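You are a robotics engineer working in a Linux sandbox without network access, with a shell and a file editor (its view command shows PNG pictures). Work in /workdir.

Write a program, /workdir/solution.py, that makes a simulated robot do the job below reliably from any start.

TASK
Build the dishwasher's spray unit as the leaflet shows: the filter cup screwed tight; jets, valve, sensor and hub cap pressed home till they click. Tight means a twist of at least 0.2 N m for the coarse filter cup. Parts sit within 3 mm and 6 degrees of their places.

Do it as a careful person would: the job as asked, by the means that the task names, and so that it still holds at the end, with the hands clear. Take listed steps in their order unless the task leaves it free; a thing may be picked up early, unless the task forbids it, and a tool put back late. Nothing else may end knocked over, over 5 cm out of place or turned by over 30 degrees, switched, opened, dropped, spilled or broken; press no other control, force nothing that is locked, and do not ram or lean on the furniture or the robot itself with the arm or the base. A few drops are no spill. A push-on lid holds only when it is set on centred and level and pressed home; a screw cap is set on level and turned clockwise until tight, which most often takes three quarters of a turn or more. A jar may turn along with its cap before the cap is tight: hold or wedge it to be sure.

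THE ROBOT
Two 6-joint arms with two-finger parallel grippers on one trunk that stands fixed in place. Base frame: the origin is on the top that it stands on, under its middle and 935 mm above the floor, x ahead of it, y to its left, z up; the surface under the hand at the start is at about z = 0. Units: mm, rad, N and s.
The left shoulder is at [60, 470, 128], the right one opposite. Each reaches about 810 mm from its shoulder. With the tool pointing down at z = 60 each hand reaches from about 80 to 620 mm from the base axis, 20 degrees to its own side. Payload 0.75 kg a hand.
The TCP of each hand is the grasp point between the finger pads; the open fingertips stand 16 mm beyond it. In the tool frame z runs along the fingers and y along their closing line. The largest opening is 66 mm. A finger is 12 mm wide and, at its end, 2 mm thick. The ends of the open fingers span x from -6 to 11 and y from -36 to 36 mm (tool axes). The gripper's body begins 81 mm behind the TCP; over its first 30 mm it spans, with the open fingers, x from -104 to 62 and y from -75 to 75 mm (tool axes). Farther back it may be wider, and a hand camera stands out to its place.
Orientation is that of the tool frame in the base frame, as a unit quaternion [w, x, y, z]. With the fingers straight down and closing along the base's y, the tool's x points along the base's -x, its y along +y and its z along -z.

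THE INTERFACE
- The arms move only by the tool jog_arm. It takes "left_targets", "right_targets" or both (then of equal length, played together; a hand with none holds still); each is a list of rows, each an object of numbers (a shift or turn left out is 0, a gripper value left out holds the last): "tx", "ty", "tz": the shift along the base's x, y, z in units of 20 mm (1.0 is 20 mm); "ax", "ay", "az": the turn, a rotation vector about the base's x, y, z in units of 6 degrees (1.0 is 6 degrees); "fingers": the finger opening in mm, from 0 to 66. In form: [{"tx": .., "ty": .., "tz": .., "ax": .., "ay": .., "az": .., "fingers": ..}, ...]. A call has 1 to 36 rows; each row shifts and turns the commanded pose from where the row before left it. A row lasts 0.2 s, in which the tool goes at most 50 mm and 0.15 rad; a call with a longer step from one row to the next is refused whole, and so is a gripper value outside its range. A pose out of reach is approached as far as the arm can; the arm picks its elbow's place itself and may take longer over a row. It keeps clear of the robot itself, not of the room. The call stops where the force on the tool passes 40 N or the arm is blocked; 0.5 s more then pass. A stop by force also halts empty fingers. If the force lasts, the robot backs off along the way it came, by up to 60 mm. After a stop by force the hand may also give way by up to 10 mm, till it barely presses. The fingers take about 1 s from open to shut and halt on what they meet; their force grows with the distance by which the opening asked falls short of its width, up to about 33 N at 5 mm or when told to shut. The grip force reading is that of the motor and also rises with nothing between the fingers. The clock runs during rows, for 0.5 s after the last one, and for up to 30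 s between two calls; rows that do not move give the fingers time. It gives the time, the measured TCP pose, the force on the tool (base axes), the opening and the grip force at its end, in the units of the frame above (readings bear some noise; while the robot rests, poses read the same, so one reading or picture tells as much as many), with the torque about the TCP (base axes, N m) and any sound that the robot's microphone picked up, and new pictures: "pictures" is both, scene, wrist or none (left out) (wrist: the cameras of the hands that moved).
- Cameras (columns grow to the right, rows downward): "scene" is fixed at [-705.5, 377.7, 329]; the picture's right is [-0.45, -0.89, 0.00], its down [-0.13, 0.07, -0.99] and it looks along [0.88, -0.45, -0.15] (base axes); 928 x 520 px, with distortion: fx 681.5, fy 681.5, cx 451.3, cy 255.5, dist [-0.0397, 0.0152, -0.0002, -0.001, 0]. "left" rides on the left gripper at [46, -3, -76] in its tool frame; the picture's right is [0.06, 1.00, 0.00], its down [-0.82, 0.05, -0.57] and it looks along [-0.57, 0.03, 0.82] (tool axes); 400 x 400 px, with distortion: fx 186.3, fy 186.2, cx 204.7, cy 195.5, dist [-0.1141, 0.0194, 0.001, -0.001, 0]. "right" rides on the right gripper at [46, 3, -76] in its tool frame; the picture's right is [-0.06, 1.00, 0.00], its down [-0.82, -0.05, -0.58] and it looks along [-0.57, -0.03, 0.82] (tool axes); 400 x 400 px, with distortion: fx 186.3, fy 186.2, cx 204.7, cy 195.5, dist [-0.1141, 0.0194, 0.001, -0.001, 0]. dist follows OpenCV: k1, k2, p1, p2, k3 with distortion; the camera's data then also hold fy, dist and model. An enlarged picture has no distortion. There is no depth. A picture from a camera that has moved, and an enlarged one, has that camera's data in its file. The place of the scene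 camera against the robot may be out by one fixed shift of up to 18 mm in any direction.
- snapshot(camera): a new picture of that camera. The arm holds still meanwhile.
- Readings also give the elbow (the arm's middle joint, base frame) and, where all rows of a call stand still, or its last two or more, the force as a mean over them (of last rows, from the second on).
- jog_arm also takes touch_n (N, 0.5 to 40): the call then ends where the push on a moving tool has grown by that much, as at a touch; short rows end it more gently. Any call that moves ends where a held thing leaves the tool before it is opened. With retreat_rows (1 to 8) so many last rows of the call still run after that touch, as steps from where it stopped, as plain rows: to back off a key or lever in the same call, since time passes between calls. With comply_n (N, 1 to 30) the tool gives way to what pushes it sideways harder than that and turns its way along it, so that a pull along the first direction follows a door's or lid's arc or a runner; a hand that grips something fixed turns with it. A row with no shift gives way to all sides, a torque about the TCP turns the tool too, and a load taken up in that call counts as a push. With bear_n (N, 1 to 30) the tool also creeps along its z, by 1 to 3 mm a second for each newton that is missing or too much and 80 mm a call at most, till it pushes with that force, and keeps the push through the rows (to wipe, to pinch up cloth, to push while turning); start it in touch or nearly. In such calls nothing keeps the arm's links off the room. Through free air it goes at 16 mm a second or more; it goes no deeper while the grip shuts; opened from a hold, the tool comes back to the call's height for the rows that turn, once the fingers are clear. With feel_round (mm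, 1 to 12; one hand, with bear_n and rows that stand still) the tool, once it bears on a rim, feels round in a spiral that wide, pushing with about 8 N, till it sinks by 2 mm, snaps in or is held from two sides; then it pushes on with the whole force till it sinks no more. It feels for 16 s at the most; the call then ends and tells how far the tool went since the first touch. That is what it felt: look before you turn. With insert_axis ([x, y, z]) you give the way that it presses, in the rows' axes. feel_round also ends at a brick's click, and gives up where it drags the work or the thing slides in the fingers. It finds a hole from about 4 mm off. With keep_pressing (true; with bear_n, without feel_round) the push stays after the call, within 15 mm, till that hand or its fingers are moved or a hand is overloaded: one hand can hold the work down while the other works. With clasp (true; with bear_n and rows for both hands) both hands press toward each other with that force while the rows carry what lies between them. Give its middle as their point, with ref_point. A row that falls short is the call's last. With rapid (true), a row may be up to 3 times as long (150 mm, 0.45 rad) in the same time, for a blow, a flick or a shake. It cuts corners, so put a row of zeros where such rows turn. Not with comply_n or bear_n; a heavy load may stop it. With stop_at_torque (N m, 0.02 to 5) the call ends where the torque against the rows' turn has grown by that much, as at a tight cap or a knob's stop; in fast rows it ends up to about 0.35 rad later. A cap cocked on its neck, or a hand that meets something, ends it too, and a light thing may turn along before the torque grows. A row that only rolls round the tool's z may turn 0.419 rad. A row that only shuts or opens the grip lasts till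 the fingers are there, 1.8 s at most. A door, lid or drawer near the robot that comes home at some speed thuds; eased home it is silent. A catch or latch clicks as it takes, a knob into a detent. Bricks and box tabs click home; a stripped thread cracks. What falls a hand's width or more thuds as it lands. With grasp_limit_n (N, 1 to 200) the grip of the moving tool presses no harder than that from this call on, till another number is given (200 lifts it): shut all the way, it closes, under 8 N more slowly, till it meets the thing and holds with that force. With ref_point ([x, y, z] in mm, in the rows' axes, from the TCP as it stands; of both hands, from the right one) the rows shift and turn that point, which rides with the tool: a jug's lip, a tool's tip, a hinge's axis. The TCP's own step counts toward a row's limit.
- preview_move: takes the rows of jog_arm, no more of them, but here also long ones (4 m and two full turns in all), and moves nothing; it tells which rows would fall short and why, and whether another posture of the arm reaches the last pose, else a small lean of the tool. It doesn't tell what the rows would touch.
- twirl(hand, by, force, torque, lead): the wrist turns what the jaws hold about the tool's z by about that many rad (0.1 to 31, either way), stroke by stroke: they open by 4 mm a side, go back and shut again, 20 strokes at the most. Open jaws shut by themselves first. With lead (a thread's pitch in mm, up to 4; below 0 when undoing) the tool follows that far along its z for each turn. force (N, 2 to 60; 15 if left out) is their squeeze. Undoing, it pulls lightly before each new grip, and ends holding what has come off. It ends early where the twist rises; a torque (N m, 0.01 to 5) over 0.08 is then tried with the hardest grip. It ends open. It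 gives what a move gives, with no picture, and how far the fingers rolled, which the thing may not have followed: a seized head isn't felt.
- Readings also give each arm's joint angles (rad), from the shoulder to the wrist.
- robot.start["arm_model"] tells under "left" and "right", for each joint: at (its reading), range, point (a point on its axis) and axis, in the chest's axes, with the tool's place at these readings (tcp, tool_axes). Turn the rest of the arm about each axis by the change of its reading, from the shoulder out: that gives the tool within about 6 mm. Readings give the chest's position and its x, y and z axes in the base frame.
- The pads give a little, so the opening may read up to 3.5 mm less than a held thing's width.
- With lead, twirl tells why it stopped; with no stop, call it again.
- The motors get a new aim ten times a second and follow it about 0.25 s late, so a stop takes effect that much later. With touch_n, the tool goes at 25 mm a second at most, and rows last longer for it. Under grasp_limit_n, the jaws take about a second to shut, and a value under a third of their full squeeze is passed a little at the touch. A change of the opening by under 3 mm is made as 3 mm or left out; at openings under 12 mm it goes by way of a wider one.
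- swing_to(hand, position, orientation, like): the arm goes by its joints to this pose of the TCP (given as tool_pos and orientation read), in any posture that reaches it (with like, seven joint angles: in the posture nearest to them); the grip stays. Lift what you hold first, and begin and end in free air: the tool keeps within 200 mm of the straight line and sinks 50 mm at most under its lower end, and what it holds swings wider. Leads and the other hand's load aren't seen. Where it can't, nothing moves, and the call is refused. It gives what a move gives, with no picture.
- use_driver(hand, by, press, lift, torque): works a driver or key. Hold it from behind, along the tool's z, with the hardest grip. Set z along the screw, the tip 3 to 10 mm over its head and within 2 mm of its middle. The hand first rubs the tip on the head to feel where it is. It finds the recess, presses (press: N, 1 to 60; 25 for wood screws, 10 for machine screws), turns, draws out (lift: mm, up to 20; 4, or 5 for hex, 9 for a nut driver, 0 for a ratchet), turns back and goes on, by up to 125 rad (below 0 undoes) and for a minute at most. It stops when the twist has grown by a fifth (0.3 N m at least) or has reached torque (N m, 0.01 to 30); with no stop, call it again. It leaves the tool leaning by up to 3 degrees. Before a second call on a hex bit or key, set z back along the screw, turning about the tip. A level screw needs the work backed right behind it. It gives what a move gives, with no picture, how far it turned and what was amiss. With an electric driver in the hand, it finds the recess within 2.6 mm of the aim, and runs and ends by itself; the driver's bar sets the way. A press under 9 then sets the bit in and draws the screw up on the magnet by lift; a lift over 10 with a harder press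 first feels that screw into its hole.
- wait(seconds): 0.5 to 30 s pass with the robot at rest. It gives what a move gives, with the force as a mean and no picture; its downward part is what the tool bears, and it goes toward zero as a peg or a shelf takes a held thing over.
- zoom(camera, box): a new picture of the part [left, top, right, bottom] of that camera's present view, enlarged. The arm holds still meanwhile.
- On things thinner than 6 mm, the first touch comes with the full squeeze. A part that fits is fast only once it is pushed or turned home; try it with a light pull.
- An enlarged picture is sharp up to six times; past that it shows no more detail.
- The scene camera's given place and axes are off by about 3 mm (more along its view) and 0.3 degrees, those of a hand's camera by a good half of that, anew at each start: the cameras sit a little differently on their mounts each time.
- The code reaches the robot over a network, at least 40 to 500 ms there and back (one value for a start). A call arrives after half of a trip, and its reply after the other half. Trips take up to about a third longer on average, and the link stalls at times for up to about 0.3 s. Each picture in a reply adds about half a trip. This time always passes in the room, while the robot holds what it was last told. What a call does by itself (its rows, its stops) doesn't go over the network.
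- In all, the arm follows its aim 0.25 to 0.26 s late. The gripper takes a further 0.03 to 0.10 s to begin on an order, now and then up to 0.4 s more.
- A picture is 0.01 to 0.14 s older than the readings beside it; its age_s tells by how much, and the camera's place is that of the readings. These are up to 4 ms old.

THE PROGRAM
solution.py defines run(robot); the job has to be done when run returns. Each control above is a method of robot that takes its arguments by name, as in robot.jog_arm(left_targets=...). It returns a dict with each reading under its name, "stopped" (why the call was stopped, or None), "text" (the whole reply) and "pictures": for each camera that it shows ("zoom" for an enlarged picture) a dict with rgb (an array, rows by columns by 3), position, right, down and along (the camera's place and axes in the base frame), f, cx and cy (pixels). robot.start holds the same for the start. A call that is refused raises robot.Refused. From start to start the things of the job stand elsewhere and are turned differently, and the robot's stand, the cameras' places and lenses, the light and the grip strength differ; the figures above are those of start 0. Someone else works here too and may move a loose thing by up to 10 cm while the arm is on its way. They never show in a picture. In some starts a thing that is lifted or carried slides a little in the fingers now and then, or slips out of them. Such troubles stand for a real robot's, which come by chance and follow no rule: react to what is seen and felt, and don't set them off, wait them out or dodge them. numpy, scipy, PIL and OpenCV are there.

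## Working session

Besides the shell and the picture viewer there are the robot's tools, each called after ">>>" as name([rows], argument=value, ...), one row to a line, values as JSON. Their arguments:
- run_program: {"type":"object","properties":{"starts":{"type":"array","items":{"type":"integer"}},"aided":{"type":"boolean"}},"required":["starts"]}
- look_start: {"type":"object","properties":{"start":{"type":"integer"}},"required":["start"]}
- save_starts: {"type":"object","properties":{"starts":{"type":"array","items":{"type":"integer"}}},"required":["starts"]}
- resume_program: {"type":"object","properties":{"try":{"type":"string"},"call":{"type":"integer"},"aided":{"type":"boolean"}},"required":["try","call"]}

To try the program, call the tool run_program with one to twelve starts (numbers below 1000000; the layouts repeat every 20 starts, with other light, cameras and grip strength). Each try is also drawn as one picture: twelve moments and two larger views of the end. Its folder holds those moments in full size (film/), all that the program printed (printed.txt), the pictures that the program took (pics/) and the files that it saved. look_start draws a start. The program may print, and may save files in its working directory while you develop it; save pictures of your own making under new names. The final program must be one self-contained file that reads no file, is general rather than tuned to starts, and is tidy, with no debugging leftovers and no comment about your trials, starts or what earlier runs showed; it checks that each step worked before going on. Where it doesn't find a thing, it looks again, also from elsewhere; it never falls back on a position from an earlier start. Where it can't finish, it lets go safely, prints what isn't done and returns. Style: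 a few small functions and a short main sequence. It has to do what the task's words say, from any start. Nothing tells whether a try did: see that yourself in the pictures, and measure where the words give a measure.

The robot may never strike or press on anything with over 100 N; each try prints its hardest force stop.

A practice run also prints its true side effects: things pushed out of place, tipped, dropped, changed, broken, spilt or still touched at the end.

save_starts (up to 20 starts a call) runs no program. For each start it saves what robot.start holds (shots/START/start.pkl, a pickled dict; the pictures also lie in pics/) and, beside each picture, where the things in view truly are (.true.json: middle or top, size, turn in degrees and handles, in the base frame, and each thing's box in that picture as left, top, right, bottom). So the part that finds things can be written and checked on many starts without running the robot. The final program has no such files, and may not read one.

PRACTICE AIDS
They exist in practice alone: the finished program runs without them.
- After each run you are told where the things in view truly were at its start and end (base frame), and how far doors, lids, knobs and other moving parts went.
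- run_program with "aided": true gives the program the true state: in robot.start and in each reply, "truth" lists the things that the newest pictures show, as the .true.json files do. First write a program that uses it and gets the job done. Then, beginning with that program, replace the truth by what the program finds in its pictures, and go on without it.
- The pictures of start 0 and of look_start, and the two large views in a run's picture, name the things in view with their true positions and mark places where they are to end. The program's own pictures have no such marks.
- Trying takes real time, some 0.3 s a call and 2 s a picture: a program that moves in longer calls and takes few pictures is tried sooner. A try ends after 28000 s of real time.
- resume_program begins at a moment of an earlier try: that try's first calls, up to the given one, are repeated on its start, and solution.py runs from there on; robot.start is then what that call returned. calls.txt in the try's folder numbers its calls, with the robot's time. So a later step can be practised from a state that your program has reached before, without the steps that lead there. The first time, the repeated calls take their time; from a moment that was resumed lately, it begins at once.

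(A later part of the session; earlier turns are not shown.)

>>> run_program(starts=[2])

```text
start 2: the program ran to its end; ended at 1625 s after 905 calls; force stops 0; side effects: none; picture: runs/022_start2/film.png
truly, at the start (base frame, mm): dishwasher sump middle [253.0, -112.0, 67.0], turned -135.0 degrees; fine filter tube middle [257.0, -306.0, 23.0], turned -59.0 degrees; flat strainer middle [394.0, -422.0, 10.0], turned -91.0 degrees; hub seal middle [366.0, 104.0, 4.0], turned -3.0 degrees; bearing ring middle [243.0, -488.0, 5.0], turned -92.0 degrees; bare spray arm middle [499.0, -223.0, 9.0], turned -89.0 degrees; drain check valve middle [228.0, 69.0, 12.0], turned -97.0 degrees; water sensor middle [431.0, -135.0, 10.0], turned -44.0 degrees; coarse filter cup middle [287.0, -403.0, 35.0], turned -90.0 degrees; wash jet middle [256.0, 174.0, 7.0], turned -62.0 degrees; wash jet middle [352.0, 323.0, 7.0], turned -7.0 degrees; wash jet middle [122.0, 295.0, 7.0], turned -153.0 degrees; drive jet middle [356.0, 154.0, 7.0], turned 81.0 degrees; wash jet middle [274.0, 360.0, 7.0], turned 5.0 degrees; wash jet middle [275.0, 103.0, 7.0], turned 48.0 degrees; wash jet middle [312.0, 238.0, 7.0], turned -93.0 degrees
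truly, at the end (base frame, mm): dishwasher sump middle [248.0, -117.0, 67.0], turned -135.0 degrees; fine filter tube middle [211.0, -159.0, 35.0], turned -32.0 degrees; flat strainer middle [238.0, -130.0, 55.0], turned -136.0 degrees; hub seal middle [268.0, -102.0, 130.0], turned -148.0 degrees; bearing ring middle [243.0, -488.0, 5.0], turned -92.0 degrees; bare spray arm middle [499.0, -223.0, 9.0], turned -89.0 degrees; thrust ring middle [496.0, -468.0, 4.0], turned 159.0 degrees; drain check valve middle [287.0, -30.0, 58.0], turned -98.0 degrees; water sensor middle [346.0, -89.0, 59.0], turned -52.0 degrees; coarse filter cup middle [211.0, -159.0, 47.0], turned -113.0 degrees; wash jet middle [256.0, 174.0, 7.0], turned -62.0 degrees; wash jet middle [352.0, 323.0, 7.0], turned -7.0 degrees; wash jet middle [122.0, 295.0, 7.0], turned -153.0 degrees; drive jet middle [356.0, 154.0, 7.0], turned 81.0 degrees; wash jet middle [274.0, 360.0, 7.0], turned 5.0 degrees; wash jet middle [275.0, 103.0, 7.0], turned 48.0 degrees
truly, parts that move: island plate cabinet top drawer slides from 0 (shut) to 450 (open) mm: 0 at the start, 0 to 0 on the way, 0 at the end
Not done: bearing ring, spray arm, thrust ring, hub cap, wash jet, wash jet, wash jet, wash jet, wash jet, wash jet, drive jet, drive jet
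```

```bash
cd /workdir && ./lg | grep -v "\.cand" | head -120
```

```text
/workdir/runs/022_start2
 72 132.4 sightings ['r87', 'r85', 'r83', 'r88', 'r86', 'r93', 'r90', 'r91', 'r88', 'r89', 'r86', 'l93', 'l89', 'l88', 'l88', 'l86', 'l89']
 72 132.4 sump [ 278.2 -92. 0. -0. -0. -135.4] [array([ 1.4, 0.5, -0.2, -5. , -0.7, 3.7]), array([-1.4, 0.5, -0.2, 2.3, 1.5, 1.6])]
 72 132.4 found 18 []
 72 132.4 === step cpu 24
 72 132.4 plan sensor 2.84 (436,-133,-42) > R52 > seat-64
 75 163.4 see sensor 0.84 80 [-0. 0. 0. 0. 0. 0.]
 75 163.4 disc sensor [0.5] [] facing 0.74 
 75 163.4 plan sensor 10.41 (434,-132,135) > R90 > (110,45,-30) > R52 > seat-64
 77 176.2 see sensor 0.88 80 [ 0. -0. -0.2 -0. 0. -0. ]
 82 184.4 at grasp [-1. -1.4 -1.3 -0.4 0.4 0.2]
 83 185.7 grip 18.60 32.60
 85 187.8 see sensor 0.91 43 [-0.4 0.3 1.7 -0.3 -0.3 0.2]
 85 187.8 plan sensor 10.08 R90 > (110,45,-30) > R52 > seat-64
 88 201.0 see sensor 0.94 43 [-1.7 0.6 -0.4 -0.2 -0.5 -0.1]
 91 207.2 set down [-0.7 -0.8 2.2 0.2 0. -0.1]
 93 210.4 plan sensor 2.81 (109,44,-30) > R52 > seat-64
 95 214.8 see sensor 0.85 80 [-0. 0. 0.9 -0. -0. 0. ]
 95 214.8 disc sensor [1.4] [0.5] facing 0.75 
 99 221.5 at grasp [ 0.1 0.4 0.3 0.1 0.1 -0.1]
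 100 222.6 grip 18.40 32.70
 102 224.7 see sensor 0.80 50 [-0.7 -0.8 -0.3 -0.2 -0.4 -0.2]
 102 224.7 disc sensor [1.4 1.4] [0.5] facing 0.88 
 102 224.7 plan sensor 1.61 R51 > seat-64
 105 234.5 see sensor 0.88 48 [-0.8 -0.7 -0.4 -0.1 0.8 -0.2]
 105 234.5 disc sensor [1.4 1.4 2.1] [0.5] facing 0.89 
 106 234.5 see sump 0.83 231 [-0.3 0.3 -0.5 0.1 0.2 -0.1]
 107 234.5 close sump 0.70 52 [ 0.4 0.1 -0.1 0. -0. -0. ]
 111 241.9 above [-0.3 -0.4 1.3 0. 0.1 0.3]
 112 243.8 lower 4.80 [ 0.6 -0.2 6.9 0.4 -0. 0.2] [1.0, 0.2, -0.9]
 113 245.1 push 3 [ 0.1 0. -0.2] [1.6, 1.0, -0.1] [0. 0. 0.]
 114 246.4 push 6 [ 0.3 -0.4 -2.8] [2.4, 2.5, 1.2] [-0. 0.1 0. ]
 115 247.7 push 6 [ 0.4 -0.6 -3.6] [-1.0, -0.1, 1.9] [-0. 0.1 0. ]
 116 249.0 push 9 [ 0.4 -0.4 -3.9] [2.1, 0.6, 8.5] [-0. 0.1 0. ]
 117 250.3 push 12 [ 0.4 -0.5 -3.9] [1.7, 0.8, 11.7] [-0. 0.1 0. ]
 118 251.6 push 15 [ 0.4 -0.5 -4. ] [-0.5, -0.1, 13.2] [-0. 0.1 0. ]
 119 252.9 push 18 [ 0.4 -0.6 -4.1] [-0.9, -0.4, 16.7] [-0. 0.1 0. ]
 120 254.2 * jog_arm heard: snap
 120 254.2 push 21 [ 0.4 -0.1 -5. ] [-0.5, 1.0, 20.1] [-0. 0.1 0. ]
 124 258.7 FITTED sensor True 0.83 57 [ 0.7 0. -0.1 0. -0.2 -0. ]
 124 258.7 === step cpu 36
 124 258.7 plan valve 0.53 (232,75,up) > L0 > seat-64
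 127 267.6 see valve 0.97 80 [ 0. 0. 0.2 0. -0. 0. ]
 127 267.6 disc valve [3.6] [] facing 0.93 
 131 274.3 at grasp [ 0.4 -0. 0.1 0.1 -0.1 -0.1]
 132 275.4 grip 18.60 32.60
 134 277.5 see valve 0.98 45 [-0.4 0.1 -0.2 -0.1 -0.2 -0.1]
 134 277.5 disc valve [3.6 3.3] [] facing 0.88 
 134 277.5 plan valve 0.37 L0 > seat-64
 136 280.8 see valve 0.87 45 [-0.2 -0.8 -0. -0. -0.1 -0.1]
 136 280.8 disc valve [3.6 3.3 3.3] [] facing 0.88 
 137 280.8 see sump 0.94 66 [-0.4 0.8 0.1 0.1 0. 0.2]
 138 280.8 close sump 0.95 72 [ 0.3 -0.1 -0.1 -0. 0. -0. ]
 141 286.7 above [-0.3 -0.1 0.2 0.1 -0. 0.3]
 142 288.6 lower 4.80 [ 0. 0.8 5.4 -0. 0. -0.2] [-0.5, 1.9, -1.7]
 143 289.9 push 3 [-0. 0. -0.1] [4.7, -6.6, 5.6] [0. 0. 0.]
 144 291.1 push 6 [-0. 0. -0.2] [3.2, -6.2, 7.7] [0. 0. 0.]
 145 292.4 push 9 [-0.1 -0. -0.2] [-0.6, 3.2, 3.9] [-0. -0.1 -0. ]
 146 293.7 push 12 [-0.1 -0.1 -0.5] [0.6, -1.1, 10.2] [-0. -0.1 -0. ]
 147 295.0 push 15 [-0.1 -0. -1. ] [1.1, -2.8, 11.9] [-0. -0.1 -0. ]
 148 296.3 push 18 [-0.3 -0.1 -1.6] [1.5, -2.8, 14.9] [-0. -0.1 -0. ]
 149 297.6 push 21 [-0.1 -0.2 -2.3] [0.7, -3.4, 18.6] [-0. -0.1 -0. ]
 151 298.9 see valve 0.93 29 [-0.5 -0.7 0. -0.3 -0.2 -0. ]
 151 298.9 disc valve [3.6 3.3 3.3 3.3] [] facing 0.88 
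 152 298.9 see sump 0.90 56 [-0.4 0.2 0.2 0.1 0. 0. ]
 153 298.9 close sump 0.97 49 [ 0.2 -0. 0.2 0. 0. -0. ]
 156 303.1 FITTED valve False 0.82 80 [ 0.5 -0.2 2.7 0.3 -0. -0.1]
 156 303.1 === step cpu 37
 159 312.6 see sump 0.68 113 [ 0.6 -0.8 0.6 -0. -0. -0.3]
 160 312.6 close sump 0.89 65 [-0.3 0.2 0. 0. -0. 0. ]
 166 323.2 lower -10.00 [ 0.1 -1.3 -7.2 0.1 -0.2 -0.2] [-0.1, 0.0, 0.5]
 167 324.5 push 3 [ 0.2 0.5 -0. ] [2.3, 4.3, 4.2] [0. 0. 0.]
 168 325.8 push 6 [ 0.1 0.5 -0. ] [0.9, 0.3, 2.5] [ 0. -0. 0.1]
 169 327.1 push 9 [ 0. 0.4 -0. ] [1.8, 4.5, 8.2] [ 0.1 -0. 0.1]
 170 328.4 push 12 [ 0. 0.4 -0.1] [1.0, 2.9, 11.3] [ 0.1 -0. 0.1]
 171 329.7 push 15 [-0.1 0.4 -0.1] [3.7, 5.1, 14.5] [ 0.1 -0. 0.1]
 172 331.0 push 18 [-0.2 0.4 -0.2] [-1.4, 0.0, 14.3] [ 0.1 -0. 0.2]
 173 332.3 push 21 [-0.4 0.3 -0.3] [1.7, 3.9, 18.0] [ 0.1 -0. 0.2]
 174 333.6 push 24 [-3.4 1.2 -2.4] [-1.0, 0.6, 18.7] [ 0.1 -0. 0.2]
 175 334.9 push 24 [-3.4 1.2 -2.5] [0.7, 2.3, 21.4] [ 0.1 -0. 0.2]
 176 336.3 * jog_arm heard: snap
 176 336.3 push 27 [-3.4 1.2 -2.8] [0.2, 1.7, 22.7] [ 0.2 -0. 0.2]
 179 339.9 PRESSED valve True 1.21 0.00 0.59 61 [-3.9 0.5 2.3 0.8 0.8 -0.2]
 179 339.9 === step cpu 38
 179 339.9 plan filter tube 0.32 (258,-301,up) > R0 > seat82
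 181 345.0 see filter tube 0.53 280 [-0. -0. 0.9 -0.1 0.1 0. ]
 186 353.3 at grasp [-0.6 -0.2 0.6 0.1 -0.2 0.1]
 187 355.1 grip 49.30 33.10
 189 357.2 see filter tube 0.72 232 [-0.1 1.5 -0.7 0.3 0.2 -0.3]
 189 357.2 plan filter tube 0.15 R0 > seat82
 191 361.0 see filter tube 0.65 233 [-0.7 0.9 -0.3 0.7 -0.1 0.2]
 192 361.0 see sump 0.84 181 [-0.3 0.1 -0.3 -0.1 0. 0.1]
 193 361.0 close sump 0.84 63 [-0.3 0.3 1.2 -0. 0. -0. ]
 197 368.3 above [ 0. 0.3 1.7 0.3 -0.3 -0. ]
 198 370.6 lower 24.30 [ 0.1 1.3 33.1 0.9 -0.4 -0.1] [-1.6, -2.8, 8.4]
 200 373.0 see filter tube 0.60 232 [-0.9 0.6 -0.3 0.1 0.3 0.2]
 201 373.0 see sump 0.83 180 [ 0.2 0. -0.2 -0.1 0. -0. ]
 202 373.0 close sump 0.83 61 [-0.3 0.3 1.2 -0. 0. -0. ]
 206 380.3 above [ 0.3 -0.5 0.1 0. -0.2 -0.1]
 207 382.6 lower 24.30 [ 1.5 1.3 31.9 0.8 -0.7 0.2] [0.7, -2.4, 10.3]
 209 385.1 see filter tube 0.62 231 [-0.9 0.5 -0.3 1.2 -0.5 0. ]
 210 385.1 see sump 0.84 181 [-0.4 -0.5 -0.2 -0.1 0. -0. ]
 211 385.1 close sump 0.81 66 [-0.2 0.3 1.1 -0. 0. -0. ]
 214 391.1 above [-0.3 -0.1 -0.2 -0. 0.1 0.3]
 215 393.2 lower 24.30 [ 1.4 2.1 32.1 0.8 -0.5 -0.2] [-0.7, 0.2, 8.3]
 217 395.7 see filter tube 0.38 235 [-0.8 -1.4 -0.5 -2. 0.3 -0. ]
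 218 395.7 see sump 0.84 179 [-0.1 0.4 -0.2 -0.1 0. -0. ]
 219 395.7 close sump 0.78 60 [-0.2 0.3 1.1 -0. 0. -0. ]
 223 403.0 above [ 0.8 0.7 3.5 0.4 -0.3 0. ]
 224 405.5 lower 24.30 [ 1.7 3.5 38.5 1.6 -0.9 -0.1] [-1.8, -2.9, 17.4]
 226 407.8 see filter tube 0.39 229 [-1.2 -0.1 0.2 -1.4 0.1 0. ]
 227 407.8 see sump 0.85 179 [ 0.2 -0.4 -0.4 -0.1 0. 0. ]
 228 407.8 close sump 0.73 60 [-0.2 0.4 1.1 -0. 0. -0. ]
 232 415.1 above [-0.4 1. 2.7 0.3 -0.1 0. ]
 233 417.4 lower 24.30 [ 0.5 -1. 35.4 0.7 -0.3 -0.1] [-2.2, -9.4, 18.7]
 235 419.7 see filter tube 0.52 240 [-2.6 3. -3.6 2.6 1.2 -0. ]
 236 419.7 see sump 0.82 183 [-0.2 0.3 -0.3 -0.1 0. -0. ]
 237 419.7 close sump 0.81 65 [-0.2 0.2 1.1 -0. 0. -0. ]
 241 427.1 above [ 0.3 -0.9 -1.6 -0.6 0.1 0.1]
 242 429.1 lower 24.30 [ 0.9 -0.2 21.8 -0.5 -0. -0.3] [0.7, 1.7, -1.1]
```

```bash
cd /workdir && wc -l src/* && ./lg | grep -v "\.cand" | sed -n '121,$p' | cut -c1-200 | head -230
```

```text
  122 src/a_geom.py
  189 src/b_shape.py
  134 src/c_vision.py
  204 src/d_hand.py
  142 src/e_room.py
  118 src/f_find.py
  126 src/g_survey.py
  137 src/h_plan.py
  297 src/i_work.py
   54 src/j_main.py
   77 src/z_dev.py
 1600 total
 243 430.9 lower 17.72 [ 0.3 -0.9 16.7 -0.3 -0. -0. ] [0.3, 0.2, -2.4]
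 244 432.6 lower 11.15 [ 0.2 -1.2 9. -0.5 -0. 0.1] [1.0, 1.2, -2.9]
 245 434.3 lower 4.57 [ 0.6 -0.5 2.4 -0.4 -0.1 0.1] [2.0, 1.9, -0.8]
 246 435.9 lower -2.00 [-0.3 0.6 0.4 0. -0.2 0.2] [0.8, 0.8, 6.0]
 249 439.6 FITTED filter tube True 0.60 211 [-0. -0.9 1.4 -2.3 -0.9 -0.2]
 249 439.6 === step cpu 40
 249 439.6 plan strainer 1.35 (396,-379,up) > R18 > seat0
 251 447.1 see strainer 0.92 237 [-0. -0.1 1.1 -0.4 0. -0. ]
 256 455.8 at grasp [-1.4 -0.5 -0.4 -0.1 0.4 0.2]
 257 457.4 grip 39.00 32.70
 259 459.6 see strainer 0.92 234 [-0.5 0.9 0.4 -0. -0.3 -0.3]
 259 459.6 plan strainer 0.89 R18 > seat0
 262 470.8 see strainer 0.84 229 [-1.8 -0.5 -0.9 0.1 0.5 0.2]
 263 470.8 see sump 0.47 146 [ 0.1 -0.3 -0.5 0.2 0.1 1.4]
 264 470.8 close sump 0.44 282 [ 0.3 -0.7 0.1 -0.1 -0.1 0. ]
 266 475.2 above [ 0.4 -0.2 -0. 0. 0.2 -0.1]
 267 477.3 lower 82.50 [-1.6 0.7 79.8 -0.4 0.7 0.3] [-0.3, -0.9, -2.7]
 268 479.0 lower 74.82 [ 0.1 2.2 77.5 0.4 0. 0. ] [0.8, 0.7, -0.5]
 269 481.1 lower 67.14 [-0.5 -0.3 65.1 -0.5 0.4 -0.1] [-0.6, 0.3, -2.9]
 270 482.9 lower 59.45 [-0.8 -0.5 56.9 -0.6 0.4 -0. ] [0.5, 0.0, -0.2]
 271 484.6 lower 51.77 [-1.7 -1. 49.8 -0.5 0.5 0.1] [-0.3, 0.3, -1.1]
 272 486.5 lower 44.09 [-0.6 0.9 43.1 -0.2 0.2 0.4] [1.1, 2.1, -1.2]
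 273 488.4 lower 36.41 [ 1.2 0.8 34.2 -0.3 0.2 -0.2] [0.9, 2.4, -1.2]
 274 490.1 lower 28.73 [ 0.2 0.9 27.2 0.1 -0. 0. ] [0.5, 1.5, -4.1]
 275 491.9 lower 21.05 [ 0.8 0.3 19.6 -0.1 0.1 -0.1] [1.0, 0.8, -3.8]
 276 493.8 lower 13.36 [ 0.7 1.5 15.4 0.3 0.3 -0.3] [-1.2, -0.7, 1.0]
 277 495.9 lower 5.68 [ 0.6 0.9 5.5 -0. 0.1 -0. ] [1.7, 2.0, -4.3]
 278 497.8 lower -2.00 [ 1.5 2.4 2.6 0.6 -0.2 -0. ] [0.4, 2.5, 4.7]
 280 503.1 see strainer 0.85 229 [-1.5 -0.6 -1. -0.7 0.8 0.2]
 281 503.1 see sump 0.44 140 [ 0.1 0.2 -1.5 0.1 0.3 1.2]
 282 503.1 close sump 0.46 285 [ 0.5 -0.7 0.9 -0.1 -0.2 -0. ]
 286 510.6 above [-0.5 0.1 0.6 -0.3 0.1 0.2]
 287 512.9 lower 82.50 [ 0.2 2.6 79.9 -0.3 0.4 0. ] [1.1, 3.1, -0.6]
 288 514.6 lower 74.82 [-0.3 1.6 74.6 0. 0.3 -0.1] [-0.1, 0.6, -1.2]
 289 516.5 lower 67.14 [-0.5 1.5 64.1 -0.3 0.5 -0. ] [0.9, 2.1, -2.7]
 290 518.2 lower 59.45 [-0.6 1.4 60.3 0.1 0.3 0.1] [0.8, 0.7, -0.5]
 291 520.1 lower 51.77 [-0.4 0.3 49.8 -0.5 0.3 0.2] [0.4, 1.7, -0.8]
 292 521.8 lower 44.09 [-0.9 -0.6 42.6 -0.6 0.3 0.2] [0.0, -1.2, -2.1]
 293 523.8 lower 36.41 [ 0.4 0.6 35.2 -0.4 0.2 0.1] [1.7, 0.8, -3.8]
 294 525.7 lower 28.73 [ 0.6 0.4 25.8 -0.5 0.4 -0.1] [2.4, 3.2, -2.8]
 295 527.4 lower 21.05 [ 0.2 0.6 20.7 -0.1 0.2 0.2] [1.8, 2.1, -3.9]
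 296 529.3 lower 13.36 [ 0.5 1.6 15.3 0.3 0.2 -0.2] [1.2, 1.2, 0.6]
 297 531.4 lower 5.68 [ 0.4 1.8 7.5 0.3 -0. -0. ] [0.6, 0.8, 0.0]
 298 533.5 lower -2.00 [ 1.3 2.8 2.7 0.7 -0.2 0. ] [-1.4, -0.1, 5.2]
 300 538.9 see strainer 0.83 226 [-1.2 -1. -1.2 -0.8 0.7 -0.1]
 301 538.9 see sump 0.47 146 [ 0.2 -0.4 -0.8 -0. -0. -0.6]
 302 538.9 close sump 0.41 258 [ 0.1 -0.6 0.3 -0.1 -0. 0. ]
 306 546.2 above [-0.1 -0.4 -1.2 -0.1 0.1 0.1]
 307 548.5 lower 82.50 [ 0.2 0.4 79.8 -0.5 0.2 0.2] [1.0, 1.0, -1.8]
 308 550.2 lower 74.82 [ 0.1 1. 76.1 0.1 -0.1 0.3] [0.5, 1.3, -0.9]
 309 552.3 lower 67.14 [-0.6 -0.4 64.8 -0.5 0.4 0.1] [-0.3, -1.9, -2.3]
 310 554.0 lower 59.45 [-0.8 -0. 56.9 -0.7 0.6 -0.1] [-0.1, 0.1, -0.8]
 311 555.7 lower 51.77 [-0.7 0.1 51.7 -0.3 0.3 0.3] [-0.6, -3.0, -1.3]
 312 557.6 lower 44.09 [-0.5 0.7 42.4 -0.4 0.4 0.2] [0.7, -0.6, -1.8]
 313 559.5 lower 36.41 [-0.5 0.5 33.3 -0.4 0.4 0.2] [1.1, 1.5, -2.1]
 314 561.2 lower 28.73 [ 0. -0.1 26.1 -0.6 0.4 -0. ] [0.0, -1.1, -2.3]
 315 563.1 lower 21.05 [-0.7 0.5 20. -0.4 0.4 0.2] [-0.5, 0.0, -1.6]
 316 565.0 lower 13.36 [-1.1 0.8 10.6 -0.2 0.4 0.1] [1.1, 1.0, -3.5]
 317 566.7 lower 5.68 [-1.1 0.7 3.3 -0.2 0.4 0.1] [-0.2, 0.8, -2.6]
 318 568.5 lower -2.00 [-0.3 2.5 2.5 0.5 -0. 0.3] [-1.5, -2.5, 1.5]
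 320 573.8 see strainer 0.78 229 [-1.5 -0.8 -1.2 -0.7 0.5 0. ]
 321 573.8 see sump 0.46 142 [-0.4 0.5 -2. 0. 0.2 -0. ]
 322 573.8 close sump 0.44 282 [ 0.1 -0.9 1.2 -0.1 -0.1 0. ]
 326 581.1 above [-1.8 -0.6 -2. -0.5 0.4 0.1]
 327 583.2 lower 82.50 [-0.4 1.7 80.2 -0.2 0.3 -0.1] [0.7, 2.3, -1.3]
 328 584.9 lower 74.82 [-1.2 0.8 75.1 0.2 0.3 -0.1] [-1.1, -0.6, -1.8]
 329 586.8 lower 67.14 [ 0.5 0.6 64.8 -0.3 0.2 0. ] [0.6, 0.2, -1.6]
 330 588.5 lower 59.45 [-0.8 1.9 56.9 -0.3 0.2 0. ] [-0.3, 1.5, -2.0]
 331 590.2 lower 51.77 [-0.8 0.8 52.5 0. -0.1 0.1] [0.0, -1.4, 0.3]
 332 592.1 lower 44.09 [-1.4 0.3 41.1 -0.5 0.5 -0.3] [-0.6, -1.3, -2.1]
 333 593.8 lower 36.41 [-0. -0.3 33.5 -0.3 0.3 -0. ] [2.0, 1.6, -5.2]
 334 595.5 lower 28.73 [ 0. 0.1 25.4 -0.4 0.1 -0. ] [0.9, -0.2, -1.4]
 335 597.2 lower 21.05 [ 0.2 0.3 18.1 -0.4 0.2 0.1] [0.9, 0.2, -1.9]
 336 599.0 lower 13.36 [ 0. -0.2 10.2 -0.5 0.3 0. ] [1.1, -0.2, -3.9]
 337 600.9 lower 5.68 [ 0.2 0.2 4.7 -0.2 0.3 -0. ] [0.3, -0.5, -0.3]
 338 602.8 lower -2.00 [ 1.5 1.7 2.9 0.5 -0.1 0. ] [-1.5, -3.3, 6.0]
 340 608.1 see strainer 0.48 230 [-0.8 0.3 -2.2 1.1 -0.1 -0.5]
 341 608.1 see sump 0.46 149 [-0.4 -0.1 -1.6 0. 0.2 -0.2]
 342 608.1 close sump 0.41 270 [ 0.4 -0.8 0.7 -0.1 -0.1 -0. ]
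 346 615.4 above [-0.1 1.5 0.7 0.2 0.1 0.1]
 347 617.7 lower 82.50 [-0.4 0.8 79.7 -0.3 0.2 0.3] [-0.3, -0.5, -1.9]
 348 619.4 lower 74.82 [ 0.3 -0.1 72.8 -0.3 0.2 -0.1] [0.2, -0.8, -1.9]
 349 621.1 lower 67.14 [-0.2 0.3 64.4 -0.5 0.3 0.1] [-0.4, 0.5, -1.6]
 350 622.9 lower 59.45 [ 0.7 0.8 59.3 0. -0.2 0.1] [-0.3, -0.4, -1.6]
 351 624.7 lower 51.77 [-0. 0.1 49.7 -0.5 0.2 0.1] [-1.2, -1.9, -2.6]
 352 626.4 lower 44.09 [ 1.3 2.5 43.1 0.1 -0.2 0.2] [1.5, 2.3, -3.0]
 353 628.4 lower 36.41 [ 1.2 2.4 35.8 0.3 -0. 0.3] [2.0, 3.1, -2.5]
 354 630.3 lower 28.73 [ 1.6 1.8 28.6 0.3 -0.5 0.4] [3.2, 4.0, -4.6]
 355 632.2 lower 21.05 [ 0.8 2.5 20.1 0.4 -0. 0.2] [2.6, 4.0, -3.9]
 356 634.1 lower 13.36 [ 1.9 1.5 12.4 0.1 -0.3 0.2] [1.8, 1.8, -3.2]
 357 636.0 lower 5.68 [ 1.2 1.9 7.4 0.6 -0.4 0.2] [0.8, 0.8, -1.0]
 358 638.1 lower -2.00 [ 2.6 3.8 6.4 1.2 -0.8 0.4] [-0.3, -3.2, 6.8]
 360 643.4 see strainer 0.66 227 [-1.6 -2.2 -3.6 -0.7 1.4 -0.6]
 361 643.4 see sump 0.47 137 [ 0. -0.6 -0.9 -0.1 0.1 -1. ]
 362 643.4 close sump 0.44 295 [ 0.1 -0.4 0.5 -0. -0.1 0. ]
 366 650.9 above [-1.2 -0.2 -2.9 -0.5 0.6 -0.3]
 367 653.0 lower 82.50 [ 0.3 -0.3 79.4 -0.5 0.1 -0.1] [-0.1, 0.0, -1.8]
 368 654.6 lower 74.82 [ 0.5 0.6 72.6 -0.2 -0. 0. ] [0.1, -0.1, -2.4]
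 369 656.3 lower 67.14 [-0.6 0.1 64.4 -0.1 0.2 -0.1] [0.2, 0.0, -1.6]
 370 658.1 lower 59.45 [-1. 0.4 55.7 -0.4 0.4 0.3] [-0.8, -0.8, -2.4]
 371 659.8 lower 51.77 [-0.6 -0.2 47.2 -0.5 0.4 -0.2] [-0.9, -0.2, -3.0]
 372 661.5 lower 44.09 [ 0.2 0.2 43.8 0.1 -0.1 0. ] [-0.4, 0.4, -0.4]
 373 663.4 lower 36.41 [ 1. 1.6 34.9 0.1 0. -0.2] [0.8, 0.9, -3.5]
 374 665.3 lower 28.73 [ 1.3 1.2 27.9 -0.1 -0.2 0.1] [1.7, -0.1, -3.2]
 375 667.1 lower 21.05 [ 1.2 1.3 20. 0.1 -0.2 0. ] [1.9, 1.2, -4.7]
 376 669.0 lower 13.36 [ 0.7 1.6 11.8 0.2 -0.2 0.1] [2.9, 3.6, -4.2]
 377 670.9 lower 5.68 [ 1.2 1.4 6.2 0.2 -0.1 -0. ] [1.9, 2.9, -4.9]
 378 672.8 lower -2.00 [ 1.1 3.3 4. 1. -0.4 0.1] [-0.3, -2.2, 1.8]
 380 678.2 see strainer 0.75 230 [-1.8 -3. -3.1 -1.7 0.8 -0.1]
 380 678.2 TROUBLE the strainer does not go in
 386 697.9 set down [-1.1 0.4 1.4 0.2 -0.2 -0.1]
 422 756.7 found 14 ['spray arm']
 422 756.7 === step cpu 52
 422 756.7 plan strainer 1.36 (393,-379,up) > R18 > seat0
 424 771.2 see strainer 0.93 235 [-0. -0.1 1. -0.4 0. 0. ]
 429 779.4 at grasp [-0.9 -0.7 -0.7 -0.3 0.2 -0.2]
 430 781.0 grip 39.00 33.20
 432 783.1 see strainer 0.93 234 [-0.4 1.2 0.5 0.2 -0.1 0.1]
 432 783.1 plan strainer 0.89 R18 > seat0
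 435 794.4 see strainer 0.83 230 [-2.1 -0.3 -0.9 0.2 0.7 0.1]
 436 794.4 see sump 0.46 139 [-0.7 0.4 -1.2 0.1 0.3 -0.1]
 437 794.4 close sump 0.36 257 [ 0.5 -0.8 0.2 -0.1 -0.1 0. ]
 439 799.0 above [ 0.2 0.2 -0.2 0.1 0.2 -0.1]
 440 801.1 lower 82.50 [ 1.1 -0.1 80.6 -0.4 -0. -0.1] [-0.4, -1.7, -1.9]
 441 802.8 lower 74.82 [-0.6 1.2 72.2 -0.4 0.4 0.3] [-1.1, -1.0, -2.7]
 442 804.5 lower 67.14 [ 0.5 0.6 68.5 0. 0. -0.1] [-2.0, -1.9, -1.7]
 443 806.6 lower 59.45 [ 0.7 1.6 57.7 -0.1 0.1 -0.1] [0.7, 1.8, -1.6]
 444 808.5 lower 51.77 [ 0.1 1.3 50.7 0. 0.2 0. ] [-0.4, -0.8, -1.8]
 445 810.4 lower 44.09 [ 0.1 1.2 42.5 -0.1 0.3 -0.2] [-0.5, 0.9, -3.1]
 446 812.3 lower 36.41 [ 1.2 3.7 39.5 0.7 -0.5 0.4] [-1.6, 0.0, 1.5]
 447 814.4 lower 28.73 [-0.1 2.7 36. 0.8 -0.3 0.2] [-3.2, -5.2, 8.4]
 449 818.7 see strainer 0.40 227 [-0.8 -0. 3.8 0.6 -1.7 0.6]
 450 818.7 see sump 0.42 147 [ 0.1 0.2 -0.2 0.1 0. -0.3]
 451 818.7 close sump 0.44 273 [ 0.2 -0.6 0.1 -0.1 -0.1 -0.1]
 455 826.1 above [-0.4 0.9 0.1 0.1 -0.1 0.4]
 456 828.4 lower 82.50 [-0.2 2. 79.9 -0.2 0.3 0.3] [-0.8, 0.6, -1.3]
 457 830.1 lower 74.82 [ 1.1 2.2 76.2 0.4 -0.3 -0.2] [0.5, 1.5, 0.7]
 458 832.3 lower 67.14 [-0. 2.1 63.6 -0.5 0.4 0.3] [0.5, 0.8, -1.6]
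 459 834.0 lower 59.45 [ 0.4 2.4 59.6 0.4 -0. 0.1] [0.2, 0.8, -0.5]
 460 835.9 lower 51.77 [ 0.3 0.9 51.2 -0.3 0.1 0.2] [0.0, -1.4, -1.2]
 461 837.9 lower 44.09 [-0.2 0.4 41.2 -0.6 0.4 0.1] [1.3, 1.2, -1.8]
 462 839.6 lower 36.41 [ 0.6 0.9 38.1 0.1 -0.2 0.3] [-1.7, -2.2, -0.5]
 463 841.7 lower 28.73 [ 0.3 1.8 35.1 0.6 -0.3 0.2] [-1.3, -1.1, 1.3]
 465 846.0 see strainer 0.49 222 [-1.1 -0.1 2.4 1.6 -2. 0.6]
 466 846.0 see sump 0.40 145 [-0. -0.3 -0.6 0.1 0.1 0. ]
 467 846.0 close sump 0.46 270 [ 0.2 -0.6 0.4 -0.1 -0.1 -0. ]
 471 853.5 above [ 0.8 0.3 0.6 0.2 -0.2 0.1]
 472 855.8 lower 82.50 [-0.3 0.8 80.6 -0.1 0.2 -0. ] [-1.2, -0.4, -1.6]
 473 857.5 lower 74.82 [ 0.9 1.3 73.9 -0. 0. 0. ] [1.0, 2.2, -0.2]
 474 859.4 lower 67.14 [ 1. 1.8 66.4 0.1 0. 0. ] [1.6, 3.2, -0.2]
 475 861.2 lower 59.45 [ 0.5 1.1 58.5 -0.1 0. -0. ] [1.2, 3.3, -0.3]
 476 863.1 lower 51.77 [-0.3 -0.2 49.9 -0.3 0.3 0. ] [-0.6, -1.1, -2.1]
 477 864.9 lower 44.09 [ 0.3 1. 43.1 -0.1 0.1 -0.2] [-0.9, 0.8, -2.5]
 478 866.7 lower 36.41 [ 1.4 2.6 40. 0.3 -0.4 0.3] [-0.5, 1.5, 1.3]
 479 868.8 lower 28.73 [ 0.4 1.7 37.3 0.8 -0.2 -0.1] [-3.7, -5.7, 10.2]
 481 872.9 see strainer 0.50 226 [-0.8 -0.5 2.6 1.1 -0.5 -0.6]
 482 872.9 see sump 0.38 147 [-0.1 0.2 -0.8 0. 0.1 -0.2]
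 483 872.9 close sump 0.50 270 [ 0.2 -0.4 0.5 -0. -0.1 0. ]
 486 879.0 above [ 0.2 0.1 -0.3 -0.3 0.2 0. ]
 487 881.1 lower 82.50 [ 0.4 0.9 81.4 -0.1 0.2 -0. ] [-0.2, 1.5, -1.0]
 488 883.0 lower 74.82 [-0.3 -0.2 72.8 -0.2 0.3 0.1] [-0.8, -0.7, -1.8]
 489 884.8 lower 67.14 [ 0.8 0.2 65.4 -0.2 -0. -0. ] [-0.1, 0.4, -0.8]
 490 886.6 lower 59.45 [-0.1 1.7 57.7 -0.1 0.3 -0.3] [1.1, 2.3, -2.1]
 491 888.5 lower 51.77 [ 0.2 0.5 52.3 0.1 -0. 0.1] [-0.8, -0.3, -0.3]
 492 890.4 lower 44.09 [ 0.5 1.5 42.3 -0.2 0.2 0.1] [0.3, 1.5, -2.0]
 493 892.3 lower 36.41 [ 0.3 1.5 40.2 0.1 -0. 0.3] [-1.5, -1.0, 0.2]
 494 894.4 lower 28.73 [ 0.3 2.6 39.5 0.9 -0.5 0.2] [-4.2, -5.2, 12.3]
 496 898.5 see strainer 0.51 226 [-1.6 -0.5 0.3 -0.5 -0. -0.4]
 497 898.5 see sump 0.28 139 [-0.1 0.4 -0.7 0.1 -0. 1.1]
 497 898.5 TROUBLE the sump is not where it was
 503 918.7 set down [ 1.7 0.4 7.2 0.4 -1. -0. ]
 539 981.8 found 15 []
 539 981.8 === step cpu 64
 539 981.8 plan strainer 1.35 (394,-382,up) > R18 > seat0
 541 997.5 see strainer 0.91 236 [-0. -0.1 1.2 -0.4 0. 0. ]
 546 1005.7 at grasp [-1. 0.1 0. -0.2 0.1 0.3]
 547 1006.8 grip 39.00 33.20
 549 1008.9 see strainer 0.92 229 [-0.3 -0.2 -0.5 0. -0. -0.1]
 549 1008.9 plan strainer 0.88 R18 > seat0
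 552 1020.2 see strainer 0.84 230 [-1.3 -0.7 -0.7 0.2 0.6 0.1]
 553 1020.2 see sump 0.41 137 [ 0.4 -0.6 -0.3 -0.1 -0.1 -1. ]
 554 1020.2 close sump 0.48 252 [-0.1 -0.3 0.9 -0. 0.1 0. ]
 558 1027.5 above [ 1.5 1. 1.7 0.2 -0.2 0. ]
 559 1029.8 lower 82.50 [-0.9 -0.5 79.2 -0.4 0.4 -0.3] [-0.8, -0.6, -2.9]
 560 1031.6 lower 74.82 [-0.5 0.2 71.6 -0.6 0.4 0.3] [0.6, 1.8, -1.3]
 561 1033.3 lower 67.14 [ 0.3 1.5 68. 0.5 0. -0.2] [-0.7, 0.0, -1.0]
 562 1035.2 lower 59.45 [-0.7 -0.8 55.1 -0.5 0.4 -0. ] [0.0, 0.9, -0.8]
 563 1036.9 lower 51.77 [-0.8 0.3 48.5 -0.2 0.4 0.1] [-0.9, 0.1, -2.8]
 564 1038.6 lower 44.09 [-0.2 0.3 41.9 -0.3 0.2 0.1] [0.8, 1.9, -1.3]
 565 1040.3 lower 36.41 [ 1.1 0.3 33.3 -0.3 -0. -0.1] [2.0, 3.1, -4.1]
 566 1042.0 lower 28.73 [ 0.5 1.1 26. -0.2 0.3 -0.1] [0.9, 1.8, -3.5]
 567 1043.7 lower 21.05 [ 0.2 1.2 17.7 -0.4 0.4 0.1] [1.1, 1.9, -3.3]
 568 1045.4 lower 13.36 [ 0.8 0.4 14.1 0. -0.1 0.1] [1.0, -1.1, -2.4]
 569 1047.4 lower 5.68 [ 1.5 0.2 3.7 -0.3 0. 0.1] [1.0, -0.1, -2.2]
 570 1049.1 lower -2.00 [ 1.5 1.9 1.7 0.4 -0.2 0. ] [-0.9, -1.4, 0.9]
 573 1052.5 FITTED strainer True 0.76 169 [-0.4 0.5 1.1 -0.3 0.6 0.1]
 573 1052.5 === step cpu 65
 573 1052.5 plan filter cup 0.30 (286,-401,up) > R0 > seat0
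 576 1062.1 see filter cup 0.88 59 [ 0. -0. -0. -0. -0. -0.]
 580 1068.8 at grasp [-1.6 -0.6 -1.1 -0.2 -0. 0. ]
 581 1070.4 grip 56.50 32.70
 583 1072.5 see filter cup 0.86 48 [ 1. 0.8 0.7 0.1 0.1 -0.1]
 583 1072.5 plan filter cup 0.15 R0 > seat0
 585 1076.5 see filter cup 0.80 49 [-0.6 1.1 -0.3 0.1 0.1 -0.1]
 586 1076.5 see sump 0.83 115 [-0.5 0.8 -0.5 -0. 0. 0.6]
 587 1076.5 close filter tube 0.55 126 [-0.4 -0.5 0.5 0. -0. 0. ]
 591 1083.7 above [-0. -1.7 -1.5 -0.3 -0.1 -0.1]
 592 1085.8 lower 34.30 [ 0.1 0.4 32.4 -0.1 -0.1 0.1] [-0.2, -0.9, -1.2]
 593 1087.5 lower 27.04 [ 0.5 -0.3 24.4 -0.2 0.2 -0.2] [0.5, 0.3, -2.2]
 594 1089.2 lower 19.78 [ 0.5 0.4 18.1 -0.2 -0.3 0.3] [0.8, 2.8, -0.7]
 595 1090.9 lower 12.52 [ 0.3 -0.3 10.7 -0.1 0.2 -0.2] [-1.1, -1.1, -2.1]
 596 1092.6 lower 5.26 [ 1.3 0.4 4.4 -0. -0.2 0.2] [-0.1, 1.2, -2.3]
 597 1094.5 lower -2.00 [ 0.9 0.5 -0.3 0. -0.2 -0.7] [-0.4, -0.9, 0.0]
 600 1097.7 FITTED filter cup False 0.92 59 [ 0. 1.1 -0.6 0.1 -0.2 -0.2]
 600 1097.7 === step cpu 66
 602 1104.5 see sump 0.80 55 [-0.7 -1.2 0.2 0.1 0. -0.2]
 603 1104.5 close sump 0.62 48 [ 0.3 -0.3 0.3 0. 0. -0. ]
 604 1104.5 see filter cup 0.95 61 [ 0.9 0.7 -0.6 0. -0. 0. ]
 610 1115.6 turn grip 56.80 [ 0.4 0.1 -0.7 0.1 0.2 0.1] 75.84
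 611 1117.3 turn -0.30 [0.01, -0.07, 0.12] [0.1, -1.4, -0.4] 0.32 lag 0.0146
 612 1119.0 turn -0.60 [0.14, -0.04, 0.06] [-0.7, -1.5, -0.1] 0.51 lag 0.0103
 613 1120.9 turn -0.90 [-0.04, 0.11, 0.01] [0.9, 0.2, 0.5] 0.00 lag 0.0089
 614 1122.6 turn -1.20 [0.1, 0.02, 0.03] [0.5, 1.4, 0.6] 0.06 lag -0.0047
 615 1124.3 turn -1.50 [-0.08, 0.21, 0.1] [0.2, 1.5, -1.0] -0.14 lag 0.0072
 616 1126.0 turn -1.80 [0.17, -0.05, 0.1] [-0.4, 0.4, -1.5] -0.33 lag 0.0067
 617 1127.8 turn -2.10 [0.17, -0.16, 0.08] [-0.5, 0.6, -1.7] -0.45 lag 0.0107
 618 1129.7 turn -2.40 [0.14, -0.18, 0.12] [-0.2, 0.1, -0.2] -0.75 lag 0.0062
 619 1131.4 turn -2.70 [0.1, -0.35, 0.07] [1.0, 0.1, -3.2] -0.86 lag 0.0033
 620 1133.0 turn -3.00 [0.06, -0.23, 0.13] [1.1, -0.1, -1.2] -0.96 lag 0.0049
 621 1134.8 turn -3.30 [0.11, -0.13, 0.11] [1.1, -1.1, -0.2] -0.95 lag -0.0017
```

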